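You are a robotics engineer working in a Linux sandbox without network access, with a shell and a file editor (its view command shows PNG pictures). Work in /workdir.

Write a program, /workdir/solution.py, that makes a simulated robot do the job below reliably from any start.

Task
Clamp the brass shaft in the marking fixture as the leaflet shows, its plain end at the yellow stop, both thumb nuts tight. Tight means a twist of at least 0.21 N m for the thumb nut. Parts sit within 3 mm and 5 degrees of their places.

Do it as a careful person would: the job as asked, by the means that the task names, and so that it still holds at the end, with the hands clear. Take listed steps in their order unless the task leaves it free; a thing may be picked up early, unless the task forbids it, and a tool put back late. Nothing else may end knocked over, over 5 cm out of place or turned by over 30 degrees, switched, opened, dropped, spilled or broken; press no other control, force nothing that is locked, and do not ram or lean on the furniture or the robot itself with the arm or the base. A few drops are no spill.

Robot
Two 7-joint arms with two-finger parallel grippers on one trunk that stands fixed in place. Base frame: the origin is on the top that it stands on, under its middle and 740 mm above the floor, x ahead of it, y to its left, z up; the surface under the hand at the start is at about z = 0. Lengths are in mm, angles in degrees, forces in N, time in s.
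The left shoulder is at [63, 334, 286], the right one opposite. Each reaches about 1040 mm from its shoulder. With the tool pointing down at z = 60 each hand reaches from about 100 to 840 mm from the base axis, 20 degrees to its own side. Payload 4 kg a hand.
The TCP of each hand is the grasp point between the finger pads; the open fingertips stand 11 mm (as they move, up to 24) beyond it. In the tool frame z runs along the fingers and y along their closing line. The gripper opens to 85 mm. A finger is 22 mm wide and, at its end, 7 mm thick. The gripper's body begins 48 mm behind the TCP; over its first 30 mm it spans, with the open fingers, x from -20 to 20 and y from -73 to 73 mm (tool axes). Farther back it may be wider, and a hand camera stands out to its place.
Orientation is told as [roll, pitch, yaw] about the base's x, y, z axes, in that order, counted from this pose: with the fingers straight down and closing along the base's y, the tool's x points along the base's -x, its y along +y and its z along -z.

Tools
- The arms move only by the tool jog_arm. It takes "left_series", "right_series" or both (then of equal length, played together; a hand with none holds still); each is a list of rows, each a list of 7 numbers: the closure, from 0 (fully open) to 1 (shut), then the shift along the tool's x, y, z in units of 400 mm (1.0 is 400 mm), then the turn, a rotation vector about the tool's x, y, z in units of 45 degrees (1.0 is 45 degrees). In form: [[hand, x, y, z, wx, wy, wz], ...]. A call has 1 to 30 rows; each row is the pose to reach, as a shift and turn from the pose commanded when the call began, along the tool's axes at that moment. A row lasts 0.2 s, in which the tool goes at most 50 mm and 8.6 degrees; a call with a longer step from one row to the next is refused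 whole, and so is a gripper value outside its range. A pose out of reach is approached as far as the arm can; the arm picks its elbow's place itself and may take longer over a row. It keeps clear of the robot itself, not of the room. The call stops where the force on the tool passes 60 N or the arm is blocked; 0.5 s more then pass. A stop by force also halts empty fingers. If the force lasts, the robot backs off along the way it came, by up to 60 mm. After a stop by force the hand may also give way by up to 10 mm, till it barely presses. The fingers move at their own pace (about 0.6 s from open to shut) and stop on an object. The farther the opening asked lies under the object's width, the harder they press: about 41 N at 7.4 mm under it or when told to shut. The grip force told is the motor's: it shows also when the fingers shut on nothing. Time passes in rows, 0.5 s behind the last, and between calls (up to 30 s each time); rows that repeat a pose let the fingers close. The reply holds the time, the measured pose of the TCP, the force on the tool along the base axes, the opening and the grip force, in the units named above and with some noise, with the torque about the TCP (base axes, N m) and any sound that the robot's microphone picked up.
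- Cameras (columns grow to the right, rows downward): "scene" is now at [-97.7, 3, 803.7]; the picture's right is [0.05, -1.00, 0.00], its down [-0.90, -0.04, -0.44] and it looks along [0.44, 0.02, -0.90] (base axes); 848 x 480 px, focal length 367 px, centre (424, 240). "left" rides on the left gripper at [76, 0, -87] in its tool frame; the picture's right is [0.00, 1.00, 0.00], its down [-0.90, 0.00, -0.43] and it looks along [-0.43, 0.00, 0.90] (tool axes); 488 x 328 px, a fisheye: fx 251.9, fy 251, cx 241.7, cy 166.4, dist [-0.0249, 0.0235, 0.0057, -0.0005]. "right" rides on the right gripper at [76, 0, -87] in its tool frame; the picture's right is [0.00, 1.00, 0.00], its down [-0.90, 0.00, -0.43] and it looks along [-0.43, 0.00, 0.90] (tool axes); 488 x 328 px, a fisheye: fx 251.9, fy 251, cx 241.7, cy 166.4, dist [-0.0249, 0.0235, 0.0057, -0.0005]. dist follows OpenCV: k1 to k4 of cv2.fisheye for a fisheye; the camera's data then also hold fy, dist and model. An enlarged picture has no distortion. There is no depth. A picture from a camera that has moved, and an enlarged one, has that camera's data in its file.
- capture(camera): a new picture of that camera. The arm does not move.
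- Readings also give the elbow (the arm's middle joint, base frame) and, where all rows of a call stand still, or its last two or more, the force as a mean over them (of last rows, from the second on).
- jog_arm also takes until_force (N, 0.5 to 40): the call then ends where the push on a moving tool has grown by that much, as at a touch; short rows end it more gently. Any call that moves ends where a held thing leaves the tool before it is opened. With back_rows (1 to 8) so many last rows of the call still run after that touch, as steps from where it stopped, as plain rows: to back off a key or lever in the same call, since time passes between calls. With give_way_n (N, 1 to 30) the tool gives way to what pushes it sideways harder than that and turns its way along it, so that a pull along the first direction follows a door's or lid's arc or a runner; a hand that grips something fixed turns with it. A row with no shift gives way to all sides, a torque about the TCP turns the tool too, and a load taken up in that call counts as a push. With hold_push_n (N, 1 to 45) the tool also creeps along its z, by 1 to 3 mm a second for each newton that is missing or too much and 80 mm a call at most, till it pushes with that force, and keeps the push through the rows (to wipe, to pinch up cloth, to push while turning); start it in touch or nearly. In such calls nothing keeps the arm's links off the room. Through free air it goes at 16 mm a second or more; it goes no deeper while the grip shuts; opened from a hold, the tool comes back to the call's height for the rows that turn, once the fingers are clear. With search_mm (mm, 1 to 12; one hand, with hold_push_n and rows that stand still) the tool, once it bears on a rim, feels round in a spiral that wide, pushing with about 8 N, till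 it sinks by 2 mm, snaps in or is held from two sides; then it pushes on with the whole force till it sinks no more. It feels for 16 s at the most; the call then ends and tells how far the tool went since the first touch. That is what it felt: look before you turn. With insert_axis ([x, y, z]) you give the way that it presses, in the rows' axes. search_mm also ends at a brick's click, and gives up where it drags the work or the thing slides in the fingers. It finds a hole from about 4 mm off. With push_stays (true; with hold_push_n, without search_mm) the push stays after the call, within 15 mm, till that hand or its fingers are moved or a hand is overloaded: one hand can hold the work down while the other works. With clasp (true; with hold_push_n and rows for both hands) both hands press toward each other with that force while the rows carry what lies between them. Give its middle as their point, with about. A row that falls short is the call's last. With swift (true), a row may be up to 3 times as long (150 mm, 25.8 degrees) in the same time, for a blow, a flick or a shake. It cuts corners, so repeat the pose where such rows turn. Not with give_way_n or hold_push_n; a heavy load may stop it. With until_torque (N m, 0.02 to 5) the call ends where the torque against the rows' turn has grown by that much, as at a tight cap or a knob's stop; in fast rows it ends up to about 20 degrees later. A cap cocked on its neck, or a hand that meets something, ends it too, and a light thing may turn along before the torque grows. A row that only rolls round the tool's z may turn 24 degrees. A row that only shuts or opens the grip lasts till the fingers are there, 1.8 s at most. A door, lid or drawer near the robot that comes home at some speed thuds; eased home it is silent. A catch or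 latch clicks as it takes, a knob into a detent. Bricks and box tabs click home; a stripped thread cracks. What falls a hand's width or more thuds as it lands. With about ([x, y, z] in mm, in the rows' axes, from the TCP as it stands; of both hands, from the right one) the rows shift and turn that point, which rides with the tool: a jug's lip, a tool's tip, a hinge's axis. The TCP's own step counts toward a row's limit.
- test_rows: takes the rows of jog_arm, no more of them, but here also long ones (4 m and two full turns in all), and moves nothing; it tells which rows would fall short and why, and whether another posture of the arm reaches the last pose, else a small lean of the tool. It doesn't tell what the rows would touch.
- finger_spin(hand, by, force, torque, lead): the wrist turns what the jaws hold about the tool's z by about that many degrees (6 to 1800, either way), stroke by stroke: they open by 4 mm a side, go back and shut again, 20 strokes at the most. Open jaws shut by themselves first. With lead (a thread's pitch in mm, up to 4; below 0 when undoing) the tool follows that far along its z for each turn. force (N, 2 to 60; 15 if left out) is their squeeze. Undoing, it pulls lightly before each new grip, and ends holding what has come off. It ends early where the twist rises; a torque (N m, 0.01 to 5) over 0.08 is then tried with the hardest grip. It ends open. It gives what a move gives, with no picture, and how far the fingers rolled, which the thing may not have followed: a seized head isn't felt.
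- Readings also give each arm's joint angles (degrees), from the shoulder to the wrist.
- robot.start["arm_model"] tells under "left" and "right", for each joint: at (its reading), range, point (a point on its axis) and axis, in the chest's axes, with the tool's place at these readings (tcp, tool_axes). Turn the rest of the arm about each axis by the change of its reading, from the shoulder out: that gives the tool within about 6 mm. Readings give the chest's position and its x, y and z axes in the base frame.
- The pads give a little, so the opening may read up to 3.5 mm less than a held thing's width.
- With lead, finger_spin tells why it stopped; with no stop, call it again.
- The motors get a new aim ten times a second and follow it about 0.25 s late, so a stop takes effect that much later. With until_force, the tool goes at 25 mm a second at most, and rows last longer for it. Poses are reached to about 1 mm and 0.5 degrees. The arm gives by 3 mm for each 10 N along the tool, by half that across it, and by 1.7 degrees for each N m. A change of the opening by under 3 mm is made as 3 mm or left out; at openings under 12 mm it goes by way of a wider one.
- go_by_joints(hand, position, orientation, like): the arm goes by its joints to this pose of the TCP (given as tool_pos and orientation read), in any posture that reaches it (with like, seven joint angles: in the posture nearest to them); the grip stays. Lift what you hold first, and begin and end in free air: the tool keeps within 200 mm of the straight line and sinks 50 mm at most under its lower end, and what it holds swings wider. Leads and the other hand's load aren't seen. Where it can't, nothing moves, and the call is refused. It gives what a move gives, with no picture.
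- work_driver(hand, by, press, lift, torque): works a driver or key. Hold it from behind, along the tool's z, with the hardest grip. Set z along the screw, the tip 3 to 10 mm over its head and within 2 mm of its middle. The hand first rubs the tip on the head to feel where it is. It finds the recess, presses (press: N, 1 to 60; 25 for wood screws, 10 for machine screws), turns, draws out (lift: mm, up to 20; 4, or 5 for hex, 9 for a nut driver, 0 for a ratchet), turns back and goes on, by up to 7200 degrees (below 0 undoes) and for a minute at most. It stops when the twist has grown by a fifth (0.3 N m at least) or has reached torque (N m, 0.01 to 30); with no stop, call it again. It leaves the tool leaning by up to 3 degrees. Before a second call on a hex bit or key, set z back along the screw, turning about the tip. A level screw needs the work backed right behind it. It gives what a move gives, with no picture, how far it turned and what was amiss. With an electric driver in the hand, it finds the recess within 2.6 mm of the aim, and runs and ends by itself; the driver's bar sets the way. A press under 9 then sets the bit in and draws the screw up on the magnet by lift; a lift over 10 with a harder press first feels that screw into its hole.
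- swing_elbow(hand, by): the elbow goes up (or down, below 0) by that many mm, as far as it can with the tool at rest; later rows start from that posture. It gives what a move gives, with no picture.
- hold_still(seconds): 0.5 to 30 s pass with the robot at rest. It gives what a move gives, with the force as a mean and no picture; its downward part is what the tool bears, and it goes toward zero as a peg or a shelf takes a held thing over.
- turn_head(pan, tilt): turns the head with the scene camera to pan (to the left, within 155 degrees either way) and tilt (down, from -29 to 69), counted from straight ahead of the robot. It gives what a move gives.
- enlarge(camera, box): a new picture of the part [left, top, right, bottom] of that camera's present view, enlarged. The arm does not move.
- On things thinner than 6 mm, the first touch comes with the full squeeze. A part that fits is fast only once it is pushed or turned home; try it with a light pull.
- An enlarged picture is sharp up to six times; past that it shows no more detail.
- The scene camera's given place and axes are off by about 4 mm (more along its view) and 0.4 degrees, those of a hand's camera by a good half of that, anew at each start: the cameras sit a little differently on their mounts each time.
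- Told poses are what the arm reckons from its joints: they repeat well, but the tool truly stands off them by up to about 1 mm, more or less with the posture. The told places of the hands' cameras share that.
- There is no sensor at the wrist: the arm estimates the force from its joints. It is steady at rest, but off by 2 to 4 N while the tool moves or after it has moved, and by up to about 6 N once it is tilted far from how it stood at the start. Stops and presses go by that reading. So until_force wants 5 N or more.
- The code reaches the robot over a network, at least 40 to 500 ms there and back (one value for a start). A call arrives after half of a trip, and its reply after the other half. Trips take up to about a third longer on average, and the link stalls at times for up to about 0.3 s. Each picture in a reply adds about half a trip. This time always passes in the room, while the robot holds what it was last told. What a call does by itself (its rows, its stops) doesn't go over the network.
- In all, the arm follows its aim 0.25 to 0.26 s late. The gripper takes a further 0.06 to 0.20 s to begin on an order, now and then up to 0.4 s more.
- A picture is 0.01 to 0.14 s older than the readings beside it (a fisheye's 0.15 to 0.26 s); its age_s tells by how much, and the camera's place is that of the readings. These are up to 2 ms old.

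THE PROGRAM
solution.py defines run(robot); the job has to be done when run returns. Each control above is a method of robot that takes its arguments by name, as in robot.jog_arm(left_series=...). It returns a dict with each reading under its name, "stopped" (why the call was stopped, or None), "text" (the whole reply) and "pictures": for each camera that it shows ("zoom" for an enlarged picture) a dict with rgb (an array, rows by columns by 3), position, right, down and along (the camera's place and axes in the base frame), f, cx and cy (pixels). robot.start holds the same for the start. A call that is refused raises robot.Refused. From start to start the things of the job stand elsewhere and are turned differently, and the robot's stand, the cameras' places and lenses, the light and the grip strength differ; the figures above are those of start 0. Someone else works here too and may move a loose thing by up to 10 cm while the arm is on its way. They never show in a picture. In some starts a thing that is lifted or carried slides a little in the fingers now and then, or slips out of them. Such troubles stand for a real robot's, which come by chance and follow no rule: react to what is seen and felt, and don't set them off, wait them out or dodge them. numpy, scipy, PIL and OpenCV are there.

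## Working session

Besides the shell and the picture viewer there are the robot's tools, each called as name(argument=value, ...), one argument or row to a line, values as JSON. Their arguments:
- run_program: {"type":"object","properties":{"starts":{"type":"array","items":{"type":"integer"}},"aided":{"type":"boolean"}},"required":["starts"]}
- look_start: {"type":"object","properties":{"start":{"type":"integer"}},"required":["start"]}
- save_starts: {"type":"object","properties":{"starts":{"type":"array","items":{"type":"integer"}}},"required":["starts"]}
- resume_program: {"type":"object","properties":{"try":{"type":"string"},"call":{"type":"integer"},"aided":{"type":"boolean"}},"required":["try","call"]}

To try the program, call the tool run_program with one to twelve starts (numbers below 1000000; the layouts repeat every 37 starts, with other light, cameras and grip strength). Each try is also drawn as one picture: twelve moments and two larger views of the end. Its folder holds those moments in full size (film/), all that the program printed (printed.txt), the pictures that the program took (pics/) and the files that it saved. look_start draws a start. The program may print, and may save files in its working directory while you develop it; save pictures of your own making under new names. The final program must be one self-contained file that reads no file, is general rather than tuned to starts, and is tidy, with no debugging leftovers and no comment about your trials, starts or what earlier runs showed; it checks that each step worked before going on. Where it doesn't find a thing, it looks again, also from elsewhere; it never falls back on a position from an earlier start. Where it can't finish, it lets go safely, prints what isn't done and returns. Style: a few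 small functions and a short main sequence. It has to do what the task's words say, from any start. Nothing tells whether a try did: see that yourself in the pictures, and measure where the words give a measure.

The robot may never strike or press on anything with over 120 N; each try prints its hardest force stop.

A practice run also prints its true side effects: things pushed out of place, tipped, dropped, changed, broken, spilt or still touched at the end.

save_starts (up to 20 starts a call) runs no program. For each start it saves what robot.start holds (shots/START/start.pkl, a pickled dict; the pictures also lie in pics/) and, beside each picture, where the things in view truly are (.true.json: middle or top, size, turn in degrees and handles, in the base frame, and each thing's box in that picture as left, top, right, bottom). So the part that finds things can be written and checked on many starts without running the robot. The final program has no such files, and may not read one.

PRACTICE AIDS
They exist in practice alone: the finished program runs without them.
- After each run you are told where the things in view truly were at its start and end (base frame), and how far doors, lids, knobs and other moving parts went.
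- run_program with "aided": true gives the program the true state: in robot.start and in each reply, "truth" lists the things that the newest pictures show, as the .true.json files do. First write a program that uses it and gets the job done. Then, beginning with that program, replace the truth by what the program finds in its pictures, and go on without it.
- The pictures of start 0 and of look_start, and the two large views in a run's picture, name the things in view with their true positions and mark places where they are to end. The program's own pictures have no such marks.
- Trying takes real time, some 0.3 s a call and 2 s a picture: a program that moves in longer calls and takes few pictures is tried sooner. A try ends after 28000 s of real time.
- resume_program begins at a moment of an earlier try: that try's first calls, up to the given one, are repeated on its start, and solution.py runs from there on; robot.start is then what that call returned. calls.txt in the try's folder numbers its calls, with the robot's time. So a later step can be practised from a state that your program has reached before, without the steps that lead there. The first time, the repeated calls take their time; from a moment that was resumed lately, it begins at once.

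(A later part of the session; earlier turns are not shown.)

run_program(
  starts=[5,25,4,16,23,30],
  aided=true,
)

```text
start 5: the program ran to its end; ended at 1650 s after 665 calls; force stops 0; side effects: none; picture: runs/030_start5/film.png
truly, at the start (base frame, mm): end stop middle [204.0, 79.0, 26.0], turned 146.0 degrees; turned brass shaft middle [275.0, -313.0, 23.0], turned -90.0 degrees; vee block middle [140.0, 37.0, 21.0], turned 52.0 degrees; heel post middle [160.0, 139.0, 9.0], turned 93.0 degrees; clamp strap middle [108.0, -487.0, 8.0], turned 4.0 degrees; thick washer middle [207.0, -255.0, 9.0], turned -88.0 degrees; vee block middle [356.0, 40.0, 21.0], turned 167.0 degrees; heel post middle [347.0, 336.0, 27.0], turned -135.0 degrees; clamp strap middle [383.0, -358.0, 8.0], turned 158.0 degrees; thick washer middle [222.0, -331.0, 9.0], turned -100.0 degrees; thumb nut middle [141.0, -344.0, 8.0], turned 31.0 degrees; thumb nut middle [213.0, -441.0, 8.0], turned -16.0 degrees; leaflet middle [510.0, -63.0, 133.0], turned -85.0 degrees
truly, at the end (base frame, mm): end stop middle [230.0, -131.0, 33.0], turned 90.0 degrees; turned brass shaft middle [230.0, -48.0, 49.0], turned -90.0 degrees; vee block middle [230.0, -105.0, 28.0], turned 90.0 degrees; heel post middle [292.0, -5.0, 34.0], turned -99.0 degrees; clamp strap middle [262.0, -5.0, 68.0], turned -90.0 degrees; thick washer middle [259.0, -5.0, 78.0], turned -78.0 degrees; vee block middle [230.0, -5.0, 28.0], turned -90.0 degrees; heel post middle [292.0, -105.0, 34.0], turned -149.0 degrees; clamp strap middle [261.0, -105.0, 68.0], turned -90.0 degrees; thumb nut middle [259.0, -5.0, 88.0], turned -24.0 degrees; thumb nut middle [259.0, -105.0, 88.0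], turned -22.0 degrees
Trying again: the right arm did not arrive (stopped in row 19 (right hand): the held thing left the tool; the commanded pose is now the measured one).
The shaft is clamped and both thumb nuts are tight.

start 25: the program ran to its end; ended at 1914 s after 896 calls; force stops 0; side effects: none; picture: runs/030_start25/film.png
truly, at the start (base frame, mm): end stop middle [213.0, 21.0, 10.0], turned 86.0 degrees; turned brass shaft middle [325.0, -463.0, 23.0], turned -90.0 degrees; vee block middle [197.0, 169.0, 21.0], turned 79.0 degrees; heel post middle [428.0, -38.0, 27.0], turned 158.0 degrees; clamp strap middle [125.0, -438.0, 8.0], turned -125.0 degrees; thick washer middle [277.0, -384.0, 9.0], turned -78.0 degrees; vee block middle [414.0, -357.0, 21.0], turned -38.0 degrees; heel post middle [293.0, -280.0, 34.0], turned 174.0 degrees; clamp strap middle [419.0, -465.0, 8.0], turned 57.0 degrees; thick washer middle [272.0, -458.0, 9.0], turned -95.0 degrees; thumb nut middle [159.0, -403.0, 8.0], turned 87.0 degrees; thumb nut middle [180.0, -571.0, 8.0], turned -37.0 degrees; leaflet middle [598.0, -309.0, 133.0], turned -92.0 degrees
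truly, at the end (base frame, mm): end stop middle [280.0, -281.0, 33.0], turned 90.0 degrees; turned brass shaft middle [280.0, -197.0, 49.0], turned -90.0 degrees; vee block middle [280.0, -255.0, 28.0], turned 90.0 degrees; heel post middle [343.0, -155.0, 34.0], turned 71.0 degrees; clamp strap middle [311.0, -155.0, 68.0], turned -90.0 degrees; thick washer middle [309.0, -255.0, 78.0], turned -75.0 degrees; vee block middle [280.0, -155.0, 28.0], turned -90.0 degrees; heel post middle [343.0, -255.0, 34.0], turned -55.0 degrees; clamp strap middle [312.0, -254.0, 68.0], turned -90.0 degrees; thick washer middle [310.0, -155.0, 78.0], turned -91.0 degrees; thumb nut middle [309.0, -155.0, 88.0], turned 113.0 degrees; thumb nut middle [309.0, -255.0, 88.0], turned -75.0 degrees
Trying again: the left arm did not arrive (stopped in row 4 (left hand): the held thing left the tool; the commanded pose is now the measured one).
Trying again: the left arm did not arrive (stopped in row 5 (left hand): the held thing left the tool; the commanded pose is now the measured one).
Trying again: no way was found to bring the end stop to its place.
Trying again: no way was found to bring the end stop to its place.
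Trying again: the right arm did not arrive (stopped in row 5 (right hand): the held thing left the tool; the commanded pose is now the measured one).
Trying again: the right arm did not arrive (stopped in row 8 (right hand): the held thing left the tool; the commanded pose is now the measured one).
Trying again: the left arm found no clear path.
The shaft is clamped and both thumb nuts are tight.

start 4: the program ran to its end; ended at 1422 s after 644 calls; force stops 0; side effects: none; picture: runs/030_start4/film.png
truly, at the start (base frame, mm): end stop middle [112.0, 98.0, 26.0], turned -21.0 degrees; turned brass shaft middle [275.0, -413.0, 23.0], turned -90.0 degrees; vee block middle [230.0, 150.0, 26.0], turned -90.0 degrees; heel post middle [146.0, -26.0, 27.0], turned -113.0 degrees; clamp strap middle [378.0, -292.0, 8.0], turned 151.0 degrees; thick washer middle [230.0, -324.0, 9.0], turned -86.0 degrees; vee block middle [383.0, 152.0, 21.0], turned -29.0 degrees; heel post middle [136.0, -128.0, 27.0], turned 167.0 degrees; clamp strap middle [311.0, -575.0, 8.0], turned -111.0 degrees; thick washer middle [227.0, -418.0, 9.0], turned -104.0 degrees; thumb nut middle [121.0, -432.0, 8.0], turned 118.0 degrees; thumb nut middle [122.0, -488.0, 8.0], turned 126.0 degrees; leaflet middle [522.0, -53.0, 133.0], turned -90.0 degrees
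truly, at the end (base frame, mm): end stop middle [230.0, -231.0, 33.0], turned -90.0 degrees; turned brass shaft middle [230.0, -147.0, 49.0], turned -90.0 degrees; vee block middle [230.0, -105.0, 28.0], turned 90.0 degrees; heel post middle [293.0, -105.0, 34.0], turned -113.0 degrees; clamp strap middle [262.0, -206.0, 68.0], turned -90.0 degrees; thick washer middle [259.0, -105.0, 78.0], turned -84.0 degrees; vee block middle [230.0, -205.0, 28.0], turned -90.0 degrees; clamp strap middle [262.0, -105.0, 68.0], turned -90.0 degrees; thumb nut middle [259.0, -105.0, 88.0], turned 177.0 degrees; thumb nut middle [259.0, -205.0, 88.0], turned -149.0 degrees
Trying again: no way was found to bring the shaft to its place.
Trying again: no way was found to bring the shaft to its place.
Trying again: no way was found to bring the shaft to its place.
Trying again: no way was found to bring the shaft to its place.
The shaft is clamped and both thumb nuts are tight.

start 16: the program ran to its end; ended at 1525 s after 720 calls; force stops 0; side effects: clamp strap is still touched; picture: runs/030_start16/film.png
truly, at the start (base frame, mm): end stop middle [76.0, 248.0, 26.0], turned -171.0 degrees; turned brass shaft middle [225.0, -263.0, 23.0], turned -90.0 degrees; vee block middle [296.0, 114.0, 21.0], turned -161.0 degrees; heel post middle [366.0, 347.0, 27.0], turned 100.0 degrees; clamp strap middle [-12.0, -219.0, 8.0], turned 37.0 degrees; thick washer middle [180.0, -182.0, 9.0], turned -92.0 degrees; vee block middle [94.0, -100.0, 21.0], turned -32.0 degrees; heel post middle [299.0, 14.0, 9.0], turned 91.0 degrees; clamp strap middle [335.0, -168.0, 8.0], turned -128.0 degrees; thick washer middle [154.0, -264.0, 9.0], turned -90.0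 degrees; thumb nut middle [15.0, -196.0, 8.0], turned -18.0 degrees; thumb nut middle [115.0, -434.0, 8.0], turned 121.0 degrees; leaflet middle [496.0, -28.0, 133.0], turned -91.0 degrees
truly, at the end (base frame, mm): end stop middle [180.0, -81.0, 33.0], turned -90.0 degrees; turned brass shaft middle [180.0, 2.0, 49.0], turned -90.0 degrees; vee block middle [180.0, -55.0, 28.0], turned -90.0 degrees; heel post middle [243.0, -55.0, 34.0], turned 116.0 degrees; clamp strap middle [-12.0, -220.0, 53.0], turned 38.0 degrees; thick washer middle [180.0, -182.0, 9.0], turned -92.0 degrees; vee block middle [180.0, 45.0, 28.0], turned 90.0 degrees; heel post middle [243.0, 45.0, 34.0], turned 47.0 degrees; clamp strap middle [212.0, -55.0, 68.0], turned -90.0 degrees; thick washer middle [154.0, -264.0, 9.0], turned -90.0 degrees; thumb nut middle [15.0, -196.0, 8.0], turned -18.0 degrees; thumb nut middle [115.0, -434.0, 8.0], turned 121.0 degrees
Trying again: the left arm did not arrive (stopped in row 2 (left hand): the arm was blocked; the commanded pose is now the measured one).
Trying again: the left arm did not arrive (stopped in row 2 (left hand): the arm was blocked; the commanded pose is now the measured one).
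Trying again: the left arm did not arrive (stopped in row 2 (left hand): the arm was blocked; the commanded pose is now the measured one).
Trying again: the left arm did not arrive (stopped in row 2 (left hand): the arm was blocked (hand on something outside); the commanded pose is now the measured one).
Trying again: the left arm did not arrive (stopped in row 2 (left hand): the arm was blocked; the commanded pose is now the measured one).
Trying again: the left arm did not arrive (stopped in row 17 (left hand): the arm was blocked (hand on something outside); the commanded pose is now the measured one).
Trying again: the left arm did not arrive (stopped in row 1 (left hand): the arm was blocked (hand on something outside); the commanded pose is now the measured one).
Trying again: the left arm did not arrive (stopped in row 11 (left hand): the held thing left the tool; the commanded pose is now the measured one).
Trying again: the strap could not be made out.
Trying again: the right arm found no clear path.
CRASH {trouble}.")
    ~~~~~^^^^^^^^^^^^^^^^^^^^^^^^^^^^^
  File "solution.py", line 1684, in print
    if STATE['troubles']==globals().get('MAXT',10): raise KeyError('too many troubles')
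                                                    ^^^^^^^^^^^^^^^^^^^^^^^^^^^^^^^^^^^
KeyError: 'too many troubles'

start 23: the program ran to its end; ended at 2341 s after 740 calls; force stops 0; side effects: none; picture: runs/030_start23/film.png
truly, at the start (base frame, mm): end stop middle [206.0, 5.0, 10.0], turned -146.0 degrees; turned brass shaft middle [355.0, -502.0, 18.0], turned 79.0 degrees; vee block middle [444.0, -94.0, 21.0], turned -157.0 degrees; heel post middle [113.0, -116.0, 27.0], turned -176.0 degrees; clamp strap middle [430.0, -258.0, 8.0], turned -20.0 degrees; thick washer middle [302.0, -386.0, 9.0], turned -84.0 degrees; vee block middle [444.0, -176.0, 21.0], turned 0.0 degrees; heel post middle [325.0, -314.0, 31.0], turned -4.0 degrees; clamp strap middle [435.0, -562.0, 8.0], turned 18.0 degrees; thick washer middle [304.0, -472.0, 9.0], turned -89.0 degrees; thumb nut middle [178.0, -483.0, 8.0], turned 149.0 degrees; thumb nut middle [294.0, -590.0, 8.0], turned 21.0 degrees; leaflet middle [598.0, -204.0, 133.0], turned -94.0 degrees
truly, at the end (base frame, mm): end stop middle [280.0, -281.0, 33.0], turned -90.0 degrees; turned brass shaft middle [280.0, -197.0, 49.0], turned -90.0 degrees; vee block middle [280.0, -155.0, 28.0], turned -90.0 degrees; heel post middle [342.0, -155.0, 34.0], turned 166.0 degrees; clamp strap middle [311.0, -256.0, 68.0], turned -90.0 degrees; thick washer middle [309.0, -155.0, 78.0], turned -88.0 degrees; vee block middle [280.0, -255.0, 28.0], turned -90.0 degrees; heel post middle [343.0, -255.0, 34.0], turned -4.0 degrees; clamp strap middle [311.0, -155.0, 68.0], turned -90.0 degrees; thick washer middle [309.0, -256.0, 78.0], turned -89.0 degrees; thumb nut middle [309.0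, -155.0, 88.0], turned -131.0 degrees; thumb nut middle [309.0, -255.0, 88.0], turned -49.0 degrees
Trying again: the vee block could not be made out.
Trying again: the heel post is not in the fingers as it was taken.
Trying again: no way was found to bring the washer to its place.
Trying again: no way was found to bring the washer to its place.
The shaft is clamped and both thumb nuts are tight.

start 30: the program ran to its end; ended at 335 s after 218 calls; force stops 0; side effects: none; picture: runs/030_start30/film.png
truly, at the start (base frame, mm): end stop middle [379.0, 184.0, 26.0], turned 145.0 degrees; turned brass shaft middle [380.0, -190.0, 15.0], turned 179.0 degrees; vee block middle [138.0, 346.0, 21.0], turned 31.0 degrees; heel post middle [397.0, 7.0, 27.0], turned 125.0 degrees; clamp strap middle [54.0, -222.0, 8.0], turned -167.0 degrees; thick washer middle [230.0, -134.0, 9.0], turned -63.0 degrees; vee block middle [63.0, 96.0, 21.0], turned -18.0 degrees; heel post middle [256.0, -89.0, 12.0], turned -138.0 degrees; clamp strap middle [459.0, -258.0, 8.0], turned 84.0 degrees; thick washer middle [274.0, -240.0, 9.0], turned -88.0 degrees; thumb nut middle [333.0, -253.0, 8.0], turned 145.0 degrees; thumb nut middle [273.0, -320.0, 14.0], turned -130.0 degrees; leaflet middle [547.0, 94.0, 133.0], turned -95.0 degrees
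truly, at the end (base frame, mm): end stop middle [230.0, -30.0, 33.0], turned 91.0 degrees; turned brass shaft middle [380.0, -190.0, 15.0], turned 179.0 degrees; vee block middle [138.0, 346.0, 21.0], turned 31.0 degrees; heel post middle [397.0, 7.0, 27.0], turned 125.0 degrees; clamp strap middle [54.0, -222.0, 8.0], turned -167.0 degrees; thick washer middle [230.0, -134.0, 9.0], turned -63.0 degrees; vee block middle [230.0, -5.0, 28.0], turned 90.0 degrees; heel post middle [256.0, -89.0, 12.0], turned -138.0 degrees; clamp strap middle [459.0, -258.0, 8.0], turned 84.0 degrees; thick washer middle [274.0, -240.0, 9.0], turned -88.0 degrees; thumb nut middle [333.0, -253.0, 8.0], turned 145.0 degrees; thumb nut middle [273.0, -320.0, 14.0], turned -130.0 degrees
Trying again: the right arm did not arrive (None).
Trying again: the right arm did not arrive (None).
Trying again: row 1 steps farther than a row can; nothing moved.
Trying again: the right arm did not arrive (None).
Trying again: row 1 steps farther than a row can; nothing moved.
Trying again: row 1 steps farther than a row can; nothing moved.
Trying again: row 1 steps farther than a row can; nothing moved.
Trying again: row 1 steps farther than a row can; nothing moved.
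Trying again: row 1 steps farther than a row can; nothing moved.
Trying again: row 1 steps farther than a row can; nothing moved.
CRASH {trouble}.")
    ~~~~~^^^^^^^^^^^^^^^^^^^^^^^^^^^^^
  File "solution.py", line 1684, in print
    if STATE['troubles']==globals().get('MAXT',10): raise KeyError('too many troubles')
                                                    ^^^^^^^^^^^^^^^^^^^^^^^^^^^^^^^^^^^
KeyError: 'too many troubles'
```

```bash
cd /workdir; cat > dev/lf <<'E'
#!/bin/bash
# lf run firstcall lastcall [width] [grep -v pattern]
sed -E 's/plate \(0.0 0.0 0.0 \| 0.0 0.0 0.0\) //; s/ lack \[\]//; s/^\[([0-9]+)s c([0-9]+)\]/c\2/; s/-0\.0/0/g; s/ 0\.0/ 0/g; s/  +/ /g; s/\(1 is at the shoulder\)//; s/; the commanded pose is now the measured one//; s/hand would fall short//' /workdir/runs/$1/log.txt | awk -v a=$2 -v b=$3 '{n=substr($1,2)+0} /^c[0-9]/ && n>=a && n<=b' | grep -v -E " settle | grip |took w|go_by_joints stopped: None|_spot *$|${5:-XXXX}" | cut -c1-${4:-200}
E
chmod +x dev/lf; grep -h 'end real' runs/030*/log.txt; dev/lf 030_start30 125 218 250 | head -60
```

```text
[1524s c720] end real 2190 cpu 454 ['914460', '276616']
[2340s c740] end real 3707 cpu 377 ['919516', '345420']
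[1914s c896] end real 2872 cpu 486 ['924048', '382176']
[335s c218] end real 518 cpu 123 ['876616', '376420']
[1422s c644] end real 2142 cpu 302 ['938632', '336732']
[1650s c665] end real 2468 cpu 333 ['905840', '269756']
c126 plan block(137.3 345.9 21.0 T0 s0.89) seat right w20 c7.0 L30/30 TRUE[ 0.7 0.1 -0. ]T0
c129 v017_spot block(137.2 345.9 21.0 T0 s0.89)
c129 plan block(137.2 345.9 21.0 T0 s0.89) seat right w20 c7.0 L30/30 TRUE[ 0.8 0.1 -0. ]T0
c130 NOGO from (148.9 326.5 150.2 | -140.0 79.7 37.4) [ 97.6 50.1 48.3 81.7 -72.2 62.8 -87.9] to (148.3 327.2 84.6 | -140.1 79.4 37.5) 2 at (149.2 326.1 139.2 | -140.0 79.7 37.4) [ 97.3 50.9 47.5 82.3 -73. 61.8 -86.7]
c130 PRINT Trying again: the right arm did not arrive (None).
c134 TEST right : row 1, 2 (row 1: the arm would meet the other arm; short by 36.0 mm and 0 degrees; another posture of the arm reaches the last pose)
c135 TEST right : row 1, 2 (row 1: the arm would meet the other arm; short by 4.0 mm and 0 degrees; another posture of the arm reaches the last pose)
c136 TEST right : row 1 (row 1: the arm would meet the other arm; short by 44.0 mm and 0 degrees; another posture of the arm reaches the last pose)
c139 PRINT Trying again: row 1 steps farther than a row can; nothing moved.
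c142 TEST right : row 1, 2 (row 1: the arm would meet the other arm; short by 36.0 mm and 0 degrees; another posture of the arm reaches the last pose)
c154 v018_spot strap(461.4 -263.5 8.3 T0 s0.97) washer(273.1 -245.3 13.8 T27 s0.92) washer(228.0 -139.0 13.5 T25 s0.90) nut(334.8 -259.1 8.3 T0 s0.89) strap(53.9 -229.2 10.7 T173 s0.88) nut(278.3 -329.6 8.3 T0 s0.86) block(133.7 340.6 21.0 T0 s0.84) 
c163 v021_spot block(137.6 345.2 21.1 T0 s0.92)
c163 surveyed; leaflet (451.4 99.3 0 | 0 0 -4.5) [[547.0, 94.0, 133.0]]
c163 plan block(137.6 345.2 21.1 T0 s0.92) seat right w20 c7.6 L30/30 TRUE[ 0.4 0.8 -0.1]T0
c168 v022_spot block(137.3 345.9 21.0 T0 s0.89)
c168 plan block(137.3 345.9 21.0 T0 s0.89) seat right w20 c6.9 L30/30 TRUE[ 0.7 0.1 -0. ]T0
c169 NOGO from (149.3 325.9 150.2 | -139.9 80.1 37.8) [ 60.5 45.3 -20.7 79.8 -12.4 36.8 -123.7] to (148.5 327.2 84.6 | -140.1 79.3 37.5) 2 at (149.0 327.1 128.6 | -139.8 79.8 37.8) [ 98.5 53. 50.5 82.8 -76.7 63.4 -84.9]
c169 PRINT Trying again: the right arm did not arrive (None).
c173 TEST right : row 1, 2 (row 1: the arm would meet the other arm; short by 5.0 mm and 0 degrees; another posture of the arm reaches the last pose)
c174 TEST right : row 1 (row 1: the arm would meet the other arm; short by 50.0 mm and 0 degrees; another posture of the arm reaches the last pose)
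c175 TEST right : row 1, 2 (row 1: the arm would meet the other arm; short by 36.0 mm and 0 degrees; another posture of the arm reaches the last pose)
c178 PRINT Trying again: row 1 steps farther than a row can; nothing moved.
c181 TEST right : row 1, 2 (row 1: the arm would meet the other arm; short by 25.0 mm and 0 degrees; another posture of the arm reaches the last pose)
c182 TEST right : row 1 (row 1: the arm would meet the other arm; short by 55.0 mm and 0 degrees; another posture of the arm reaches the last pose)
c183 TEST right : row 1, 2 (row 1: the arm would meet the other arm; short by 33.0 mm and 0 degrees; another posture of the arm reaches the last pose)
c186 PRINT Trying again: row 1 steps farther than a row can; nothing moved.
c189 TEST right : row 1, 2 (row 1: the arm would meet the other arm; short by 36.0 mm and 0 degrees; another posture of the arm reaches the last pose)
c190 TEST right : row 1 (row 1: the arm would meet the other arm; short by 85.0 mm and 0 degrees; another posture of the arm reaches the last pose)
c191 TEST right : row 1 (row 1: the arm would meet the other arm; short by 42.0 mm and 0 degrees; another posture of the arm reaches the last pose)
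c194 PRINT Trying again: row 1 steps farther than a row can; nothing moved.
c197 TEST right : row 1, 2 (row 1: the arm would meet the other arm; short by 36.0 mm and 0 degrees; another posture of the arm reaches the last pose)
c198 TEST right : row 1 (row 1: the arm would meet the other arm; short by 85.0 mm and 0 degrees; another posture of the arm reaches the last pose)
c199 TEST right : row 1 (row 1: the arm would meet the other arm; short by 42.0 mm and 0 degrees; another posture of the arm reaches the last pose)
c202 PRINT Trying again: row 1 steps farther than a row can; nothing moved.
c205 TEST right : row 1, 2 (row 1: the arm would meet the other arm; short by 36.0 mm and 0 degrees; another posture of the arm reaches the last pose)
c206 TEST right : row 1 (row 1: the arm would meet the other arm; short by 85.0 mm and 0 degrees; another posture of the arm reaches the last pose)
c207 TEST right : row 1 (row 1: the arm would meet the other arm; short by 42.0 mm and 0 degrees; another posture of the arm reaches the last pose)
c210 PRINT Trying again: row 1 steps farther than a row can; nothing moved.
c213 TEST right : row 1, 2 (row 1: the arm would meet the other arm; short by 36.0 mm and 0 degrees; another posture of the arm reaches the last pose)
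c214 TEST right : row 1 (row 1: the arm would meet the other arm; short by 85.0 mm and 0 degrees; another posture of the arm reaches the last pose)
c215 TEST right : row 1 (row 1: the arm would meet the other arm; short by 42.0 mm and 0 degrees; another posture of the arm reaches the last pose)
c218 PRINT Trying again: row 1 steps farther than a row can; nothing moved.
c218 Traceback (most recent call last):
c218 end real 518 cpu 123 ['876616', '376420']
```

```bash
cd /workdir; sed -n 119,146p runs/030_start30/calls.txt | paste -sd' ' ; sed -n 195,203p runs/030_start30/calls.txt | paste -sd' '; dev/lf 030_start30 110 126 250
```

```text
119 206.8 s test_rows 120 212.1 s jog_arm 121 213.2 s hold_still 122 213.2 s enlarge 123 222.6 s jog_arm 124 223.6 s hold_still 125 224.7 s hold_still 126 225.6 s jog_arm 127 226.6 s jog_arm 128 227.7 s hold_still 129 227.7 s enlarge 130 235.5 s jog_arm 131 236.6 s hold_still 132 237.6 s hold_still 133 238.3 s jog_arm 134 238.6 s test_rows 135 239.0 s test_rows 136 239.4 s test_rows 137 239.5 s test_rows 138 240.5 s jog_arm 139 241.6 s hold_still 140 242.6 s hold_still 141 242.8 s test_rows 142 243.0 s test_rows 143 250.3 s jog_arm 144 252.2 s jog_arm 145 255.0 s swing_elbow 146 256.9 s jog_arm
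195 326.3 s test_rows 196 326.4 s test_rows 197 327.2 s jog_arm 198 328.3 s hold_still 199 329.3 s hold_still 200 329.5 s test_rows 201 330.0 s test_rows 202 330.4 s test_rows 203 330.5 s test_rows
c111 v014_hold slip (0.0 0.3 -0.3 | -0.1 -0.1 -0.1) a0.75 w40.0 plate (0.1 0.3 0.1 | 0 0 0.1) block(232.4 -4.4 43.4 T0 s0.90) seat right w40 c2.9 L38/38 TRUE[-2.4 0.4 -1.4]T0
c113 touch left 1.6 moved [ 0.4 -0.9 -14.5] dF [-0.7 -0.6 3.3]
c117 v015_spot block(232.1 -5.2 29.0 T0 s0.89)
c117 confirm block(232.6 -4.8 28.9 T0 s0.88) loose (0.5 0 -0.3 | 0 0 0.3) TRUE[-2.6 -0.2 -0.9]T0
c117 FILL vee block
c117 plan block(137.8 342.4 21.2 T0 s0.76) seat right w20 c5.8 L30/30 TRUE[ 0.2 3.6 -0.2]T0
c122 v016_spot block(137.3 345.9 21.0 T0 s0.89)
c122 plan block(137.3 345.9 21.0 T0 s0.89) seat right w20 c5.1 L30/30 TRUE[ 0.7 0.1 -0. ]T0
c123 NOGO from (148.5 325.6 152.6 | -139.7 79.6 37.4) [ 73.7 42.7 2.8 81. -37.7 41.5 -105.9] to (148.5 327.2 84.6 | -140.0 79.5 37.5) 2 at (149.0 325.8 106.5 | -140.0 79.7 37.4) [ 97.1 53.7 46.9 83.9 -76.7 60.1 -83. ]
c123 PRINT Trying again: the right arm did not arrive (None).
c126 plan block(137.3 345.9 21.0 T0 s0.89) seat right w20 c7.0 L30/30 TRUE[ 0.7 0.1 -0. ]T0
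```

View /workdir/runs/030_start30/film.png

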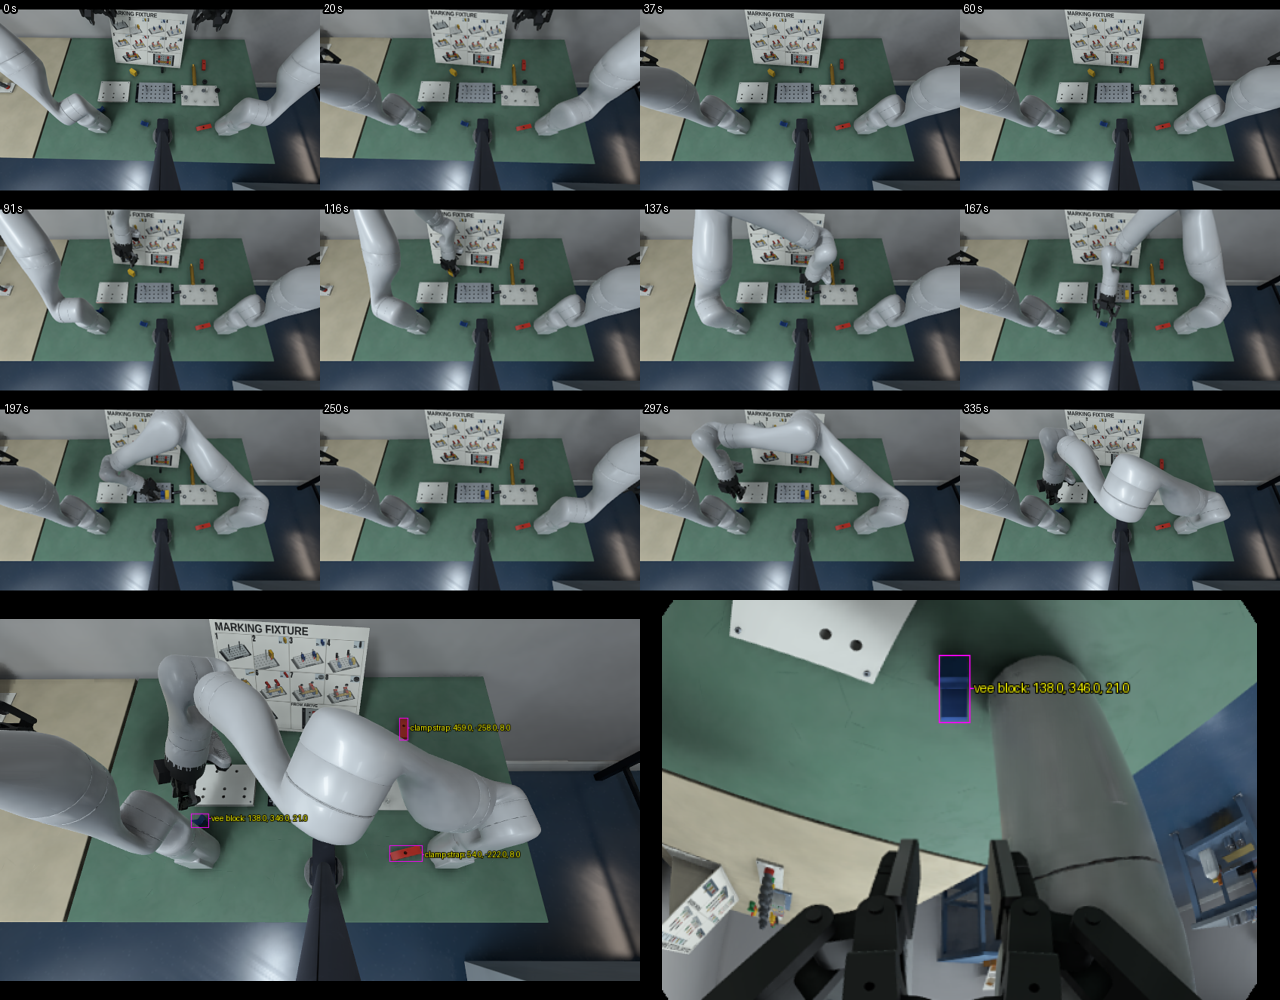

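```bash
cd /workdir; cat src/a_geom.py src/e_hand.py src/f_arm.py
```

```text
import collections
import contextlib
import functools
import itertools

import cv2
import numpy as np
from scipy.optimize import least_squares
from scipy.spatial import ConvexHull
from scipy.spatial.transform import Rotation

# ---------------------------------------------------------------- poses (4 x 4; mm, degrees)

X, Y, Z = np.eye(3)


def unit(v):
    return v / (np.linalg.norm(v, axis=-1, keepdims=True) + 1e-12)


def pose(at=(0, 0, 0), turn=(0, 0, 0)):
    """The pose with this origin and this rotation vector."""
    T = np.eye(4)
    T[:3, :3] = cv2.Rodrigues(np.radians(np.asarray(turn, float)))[0]
    T[:3, 3] = at
    return T


def frame(at, y, z):
    """The pose with this origin and z axis whose y axis is nearest to the given one."""
    z = unit(np.asarray(z, float))
    x = unit(np.cross(y, z))
    T = pose(at)
    T[:3, :3] = np.column_stack([x, np.cross(z, x), z])
    return T


def raised(T, by):
    return pose(Z * by) @ T


def inv(T):
    out = np.eye(4)
    out[:3, :3] = T[:3, :3].T
    out[:3, 3] = -T[:3, 3] @ T[:3, :3]
    return out


def apply(T, points):
    return np.asarray(points, float) @ T[:3, :3].T + T[:3, 3]


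def turn_of(T):
    return Rotation.from_matrix(T[:3, :3]).as_rotvec(degrees=True)


def turns(A, B):
    """The angles by which poses are turned against each other."""
    return np.degrees(np.arccos(np.clip((np.sum(A[..., :3, :3] * B[..., :3, :3], axis=(-1, -2)) - 1) / 2, -1, 1)))


def angle(a, b):
    return np.degrees(np.arccos(np.clip(unit(a) @ unit(b), -1, 1)))


def dist(a, b):
    return np.linalg.norm(np.subtract(a, b), axis=-1)


def steps(a, b, gap):
    """Evenly spread values or points between a and b, the ends left out."""
    n = max(1, round(float(np.linalg.norm(np.subtract(b, a))) / gap))
    return np.linspace(a, b, 2 * n + 1)[1::2]


# ---------------------------------------------------------------- the robot's shape

WRIST = 310         # from the TCP back to the wrist joint
CAMERA = frame([76, 0, -87], [-0.903, 0, -0.429], [-0.429, 0, 0.903])      # in the tool frame
TRUNK = Shape(20).rod([0, 0, 0], [0, 0, 65], 53).box([-40, -29, 0], [74, 29, 122]).solid(
    [(x + dx, y, z) for x, z in ((5, 122), (-70, 480)) for dx in (-30, 18) for y in (-20, 20)])
STAND = Shape(20).rod([0, 0, 0], [0, 0, 345], 53).box([-64, -42, 0], [0, 42, 85])


def fingertip(opening):
    """How far the fingertips stand beyond the TCP."""
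    return np.sqrt(57.15 ** 2 - (opening / 2 - 4.7) ** 2) - 32.5


@functools.cache
def fingers(opening):
    shape, y, z = Shape(), opening / 2, fingertip(opening)
    for s in (-1, 1):
        shape.box([-11, s * y, z - 37.5], [11, s * (y + 7), z])
        shape.box([-7.5, s * (y + 7), z - 42], [7.5, s * (y + 13.5), z - 7])
    return shape


def pad_shape(opening):
    """The two finger pads, exactly enough to gauge a camera on them."""
    shape, y, z = Shape(1), opening / 2 + 0.1, fingertip(opening)
    corner = [(6 + 5 * np.cos(a), z - 5 + 5 * np.sin(a)) for a in np.radians(range(0, 91, 15))]
    for s in (-1, 1):
        shape.prism([(-11, z - 37.5), (11, z - 37.5)] + corner + [(-x, h) for x, h in corner[::-1]], sorted((s * y, s * (y + 6.6))), 0)
        shape.edge(steps([11, s * (y + 1.6), z - 37.5], [11, s * (y + 1.6), z - 5], 1), Z, X, X, 0)
        shape.box([-13, s * (y + 1.6), z - 60], [9, s * (y + 14), z - 20])
    return shape


@functools.cache
def palm(opening):
    """The hand from the fingers' joints up to the wrist."""
    shape, y, z = Shape(gap=20), opening / 2, fingertip(opening)
    knuckle = (y + 24, z - 53)
    links = [((y + 8, z - 45), knuckle, 14), (knuckle, (62, -72 - opening / 4), 14), ((y + 7, z - 60), (12.7, -80), 19)]
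    for s, (a, b, half) in itertools.product((-1, 1), links):
        shape.solid([(x, s * (p[0] + dy), p[1] + dz) for p in (a, b) for x in (-half, half)
                     for dy, dz in ((-7.5, 0), (7.5, 0), (0, -7.5), (0, 7.5))])
    shape.solid([(x, s * dy, dz) for x in (-19, 19) for s in (-1, 1) for dy, dz in ((20, -48), (42, -84), (38, -104))])
    shape.solid([(x, dy, dz) for dy in (-13, 13) for x, dz in ((64, -95), (87, -85), (98, -107), (75, -118), (38, -126))])
    shape.box([-54, -13, -122], [-30, 13, -84]).box([33, -46, -171], [79, 46, -137])
    return shape.rod([0, 0, -200], [0, 0, -102], 38)


@functools.cache
def hand(shut, wide):
    """The hand's convex pieces as it moves between two openings, and how much to thicken each for safety."""
    pieces = np.concatenate([fingers(shut).pieces[:, :12], fingers(wide).pieces[:, :12]], axis=1)
    wrist = Shape(50).rod([0, 0, -WRIST - 45], [0, 0, -200], 46)
    pieces = np.vstack([pieces, palm(wide).pieces, wrist.pieces])
    return pieces, np.r_[np.zeros(4), np.full(6, 1.0), np.full(len(pieces) - 10, 4.0)]


def beads(capsules, count=7):
    """Capsules as rows of balls: x, y, z, radius."""
    return np.vstack([np.column_stack([np.linspace(a, b, count), np.full(count, r)]) for a, b, r in capsules])


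def gap_between(balls, others):
    return (dist(balls[:, None, :3], others[:, :3]) - balls[:, None, 3] - others[:, 3]).min()


# ---------------------------------------------------------------- the arms

PITCH, TORQUE = 1.25, 0.3       # the nuts' thread, and their twist in N m with a margin over the 0.21 asked for


class Trouble(Exception):
    """A step did not go as planned."""


def stride(A, B):
    return max(dist(A[:3, 3], B[:3, 3]) / 44, turns(A, B) / 7.5)


def line(A, B, step=44.0):
    """Poses from A (left out) straight to B, each a row's length at most from the one before."""
    turn, count = turn_of(inv(A) @ B), int(max(stride(A, B), dist(A[:3, 3], B[:3, 3]) / step)) + 1
    return [pose((B[:3, 3] - A[:3, 3]) * t) @ A @ pose(turn=turn * t) for t in np.arange(1, count + 1) / count]


class Linkage:
    """The model of one arm. Angles and poses may come in stacks."""

    def __init__(self, model, chest):
        self.zero, self.range = np.array(model["at"]), np.array(model["range"])
        self.points, self.axes = np.array(model["point"]) + chest, unit(np.array(model["axis"]))
        self.tool = frame(model["tcp"] + chest, *np.array(model["tool_axes"])[1:])
        self.foot = self.points[0] * [1, 1, 0]

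    def chain(self, q):
        """The tool's pose and the joints' points and axes at these angles."""
        turns = Rotation.from_rotvec((self.axes * (q - self.zero)[..., None]).reshape(-1, 3), degrees=True)
        T, points, axes = np.tile(np.eye(4), (*q.shape[:-1], 1, 1)), [], []
        for turn, point, axis in zip(np.moveaxis(turns.as_matrix().reshape(*q.shape, 3, 3), -3, 0), self.points, self.axes):
            points.append(T[..., :3, :3] @ point + T[..., :3, 3])
            axes.append(T[..., :3, :3] @ axis)
            T[..., :3, :3] = T[..., :3, :3] @ turn
            T[..., :3, 3] = points[-1] - T[..., :3, :3] @ point
        return T @ self.tool, np.stack(points, axis=-2), np.stack(axes, axis=-2)

    def toward(self, q, goal, lift=0.0):
        """One least step of the joints to the goal, raising the elbow a little if asked; and the miss before it."""
        T, points, axes = self.chain(q)
        Jt = np.concatenate([np.cross(axes, T[..., None, :3, 3] - points) / 300, axes], axis=-1)
        J = Jt.swapaxes(-1, -2)
        turn = Rotation.from_matrix(goal[..., :3, :3] @ T[..., :3, :3].swapaxes(-1, -2)).as_rotvec()
        miss = np.concatenate([(goal - T)[..., :3, 3] / 300, turn], axis=-1)[..., None]
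        up = lift * np.cross(axes, points[..., 3:4, :] - points)[..., 2:] / 300 * (np.arange(7) < 3)[:, None]
        change = (up + Jt @ np.linalg.solve(J @ Jt + 1e-4 * np.eye(6), miss - J @ up))[..., 0]
        return q + np.degrees(change) / np.maximum(1, np.abs(change).max(axis=-1, keepdims=True) / 0.7), dist(miss[..., 0], 0) * 300

    def spare(self, q):
        """How far the angles are from the nearest limit, in shares of the least that a planned pose must have."""
        room = np.minimum(q - self.range[:, 0], self.range[:, 1] - q) / [10, 10, 10, 2, 10, 6, 15]
        return np.minimum(room.min(axis=-1), (q[..., 3] - 8) / 28)

    def posture(self, T):
        """The angles, elbow up, at which the tool has this pose, and their spare (0 if it is out of reach)."""
        x, y, _ = np.moveaxis(T[..., :3, 3] - WRIST * T[..., :3, 2] - self.foot, -1, 0)
        bearing, heading = np.degrees(np.arctan2(y, x)), np.degrees(np.arctan2(T[..., 0, 1], -T[..., 1, 1]))
        q = np.tile([0, 25, 0, 95, 0, 60, 0.0], (*T.shape[:-2], 1))
        q[..., 0], q[..., 6] = bearing * self.axes[0, 2], ((heading - bearing + 180) % 360 - 180) * self.axes[6, 2]
        for lift in [0] * 3 + [0.5] * 4 + [0] * 2:
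            q, miss = self.toward(q, T, lift)
        return q, self.spare(q) * (miss < 1.5)

    def track(self, q, path):
        """The postures in which the arm would follow the path, or None if it can't."""
        postures, bound = [], [0, 1, 0, 1, 1, 1, 1]     # the arm keeps the other two in their ranges by swinging its elbow
        least = min(0.25, self.spare(q * bound) - 0.15)
        for goal in path:
            for _ in range(3):
                q, miss = self.toward(q, goal)
            if miss > 3 or self.spare(q * bound) < least:
                return None
            postures.append(q)
        return postures

    def polar(self, T, q):
        """A tool pose as the wrist's radius and bearing from the stand, the TCP's height, a lean (two angles) and a roll."""
        x, y, _ = apply(T, -WRIST * Z) - self.foot
        bearing = np.degrees(np.arctan2(y, x))
        T = pose(turn=-bearing * Z) @ T
        lean = unit(np.cross(-Z, T[:3, 2])) * angle(-Z, T[:3, 2])
        across = pose(turn=-lean) @ T[:, 0]
        roll = np.degrees(np.arctan2(across[1], across[0]))
        return np.array([np.hypot(x, y), bearing, T[2, 3], *lean[:2], roll + 360 * round((q[6] * self.axes[6, 2] - roll) / 360)])

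    def from_polar(self, c):
        T = pose(self.foot, c[1] * Z) @ pose(c[0] * X, [c[3], c[4], 0]) @ pose(turn=c[5] * Z) @ pose(-WRIST * Z, 180 * X)
        return raised(T, c[2] - T[2, 3])

    def arc(self, a, b):
        """Poses from one polar pose (left out) round the stand to another."""
        rough = [self.from_polar(c) for c in np.linspace(a, b, 7)]
        count = int(6.2 * max(map(stride, rough, rough[1:]))) + 1
        return [self.from_polar(c) for c in np.linspace(a, b, count + 1)[1:]]

    def limbs(self, q):
        """Balls that fill the upper arm, the forearm and the hand."""
        T, p, _ = self.chain(q)
        return beads([(p[1], p[3], 52), (p[3], p[5], 48), (p[5], apply(T, [0, 0, -110]), 44), (apply(T, [70, 0, -120]), T[:3, 3], 40)])


class Arm(Linkage):
    """One arm with its latest readings and its plain moves."""

    def __init__(self, robot, side):
        super().__init__(robot.start["arm_model"][side], np.array(robot.start["chest position"]))
        self.robot, self.side, self.opening, self.mount = robot, side, 85, np.eye(4)
        self.parking = self.from_polar([250, 66 * np.sign(self.foot[1]), 330, 0, 0, 0])
        self.parked = self.limbs(self.posture(self.parking)[0])
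        self.parked = np.vstack([self.parked, self.parked - [0, 0, 110, 0]])       # the other arm needs room to rise, too
        self.note(robot.start)

    def note(self, reply):
        self.T, self.angles = pose(reply[self.side + "_tool_pos"]), list(reply[self.side + "_orientation"])
        self.T[:3, :3] = Rotation.from_euler("xyz", self.angles, degrees=True).as_matrix() * [-1, 1, -1]
        self.q, self.width = np.array(reply[self.side + "_joint angles"]), reply[self.side + "_grip_width"]
        self.force = np.array(reply[self.side + "_ft_force"])
        return reply

    def in_the_way(self):
        """The arm's shapes with their poses, as they hide things from a camera."""
        p, opening = self.chain(self.q)[1], round(self.width)
        limbs = Shape(100).rod(p[1], p[3], 62).rod(p[3], p[5], 55)
        return [(STAND, pose(self.foot)), (limbs, np.eye(4)), (palm(opening), self.T), (fingers(opening), self.T)]

    def picture(self, point, radius):
        """An enlarged picture of what lies within the radius of the point."""
        lens, way = self.robot.start["pictures"][self.side], apply(inv(self.T @ CAMERA), point)
        middle = [lens["cx"], lens["cy"]] + lens["f"] * unit(way[:2]) * np.radians(angle(way, Z))
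        side = int(np.clip(2 * lens["f"] * np.arctan2(radius, dist(way, 0)), 82, 300))
        low = np.clip(middle - side / 2, 0, np.array(np.shape(lens["rgb"])[1::-1]) - side).astype(int)
        return self.robot.enlarge(camera=self.side, box=[*low.tolist(), *(low + side).tolist()])["pictures"]["zoom"]

    def series(self, path):
        """The poses as the rows of one call."""
        rows, turn = [], 0 * Z
        for D in inv(self.T) @ np.array(path):
            turn = min((turn_of(D) - whole * unit(turn_of(D)) for whole in (0, 360)), key=lambda v: dist(v, turn))
            rows.append([1 - self.opening / 85, *(D[:3, 3] / 400).tolist(), *(turn / 45).tolist()])
        return {self.side + "_series": rows}

    def can_follow(self, path):
        return "fall short" not in self.robot.test_rows(**self.series(path[::-(len(path) // 30 + 1)][::-1]))["text"]

    def jog(self, path, **options):
        """Follows the poses, one a row; gives why it was stopped, or None."""
        for i in range(0, len(path), 30):
            stopped = self.note(self.robot.jog_arm(**self.series(path[i:i + 30]), **options))["stopped"]
            if stopped:
                return stopped
        return None

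    def go(self, path):
        stopped = self.jog(path)
        if stopped or stride(self.T, path[-1]) > 0.3:
            raise Trouble(f"the {self.side} arm did not arrive ({stopped})")

    def settle(self, goal):
        """Goes straight to the goal and takes out what error is left."""
        for _ in range(4):
            if dist(goal[:2, 3], self.T[:2, 3]) > 0.3 or stride(self.T, goal) > 0.07:
                self.go(line(self.T, goal))

    def touch(self, way, step):
        """Goes this way, in steps of this length, until it touches something; gives how far it fell short."""
        goal = pose(way) @ self.T
        self.jog(line(self.T, goal, step), until_force=6)
        return (goal - self.T)[:3, 3] @ unit(way)

    def lower(self, height, step=2.0):
        return self.touch(Z * (height - self.T[2, 3]), step)

    def feel(self):
        """Feels round for the hole on whose rim the held thing bears, and pushes it in."""
        self.jog([self.T] * 2, hold_push_n=8, search_mm=4, insert_axis=(-self.T[2, :3]).tolist())

    def lift(self, by, step=15.0):
        self.go(line(self.T, raised(self.T, by), step))

    def rise(self, height):
        """Goes straight up to this height, or as far as it can."""
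        if self.T[2, 3] < height:
            self.jog(line(self.T, raised(self.T, height - self.T[2, 3]), 25))

    def set_opening(self, opening):
        if opening != self.opening:
            self.opening = opening
            self.jog([self.T])

    def spin(self, by):
        """Turns a nut, stroke by stroke, by this angle at the most; gives why it stopped."""
        reply = self.note(self.robot.finger_spin(hand=self.side, by=by, lead=PITCH * np.sign(by).item(), torque=TORQUE if by > 0 else 3 * TORQUE))
        self.opening = round(self.width)
        return reply["stopped"] or ""

    def rest(self):
        self.note(self.robot.hold_still(seconds=0.5))

    def raise_elbow(self):
        """Brings the elbow back over the line from shoulder to wrist, from which long moves make it stray."""
        best, spare = self.posture(self.T)
        if not spare or self.chain(best)[1][3, 2] - self.chain(self.q)[1][3, 2] > 8:
            self.note(self.robot.swing_elbow(hand=self.side, by=400))
        if spare and abs(best[1]) < 15 and abs(self.q[2] - best[2]) > 25:
            with contextlib.suppress(self.robot.Refused):
                self.note(self.robot.go_by_joints(hand=self.side, position=self.T[:3, 3].tolist(), orientation=self.angles, like=best.tolist()))
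```

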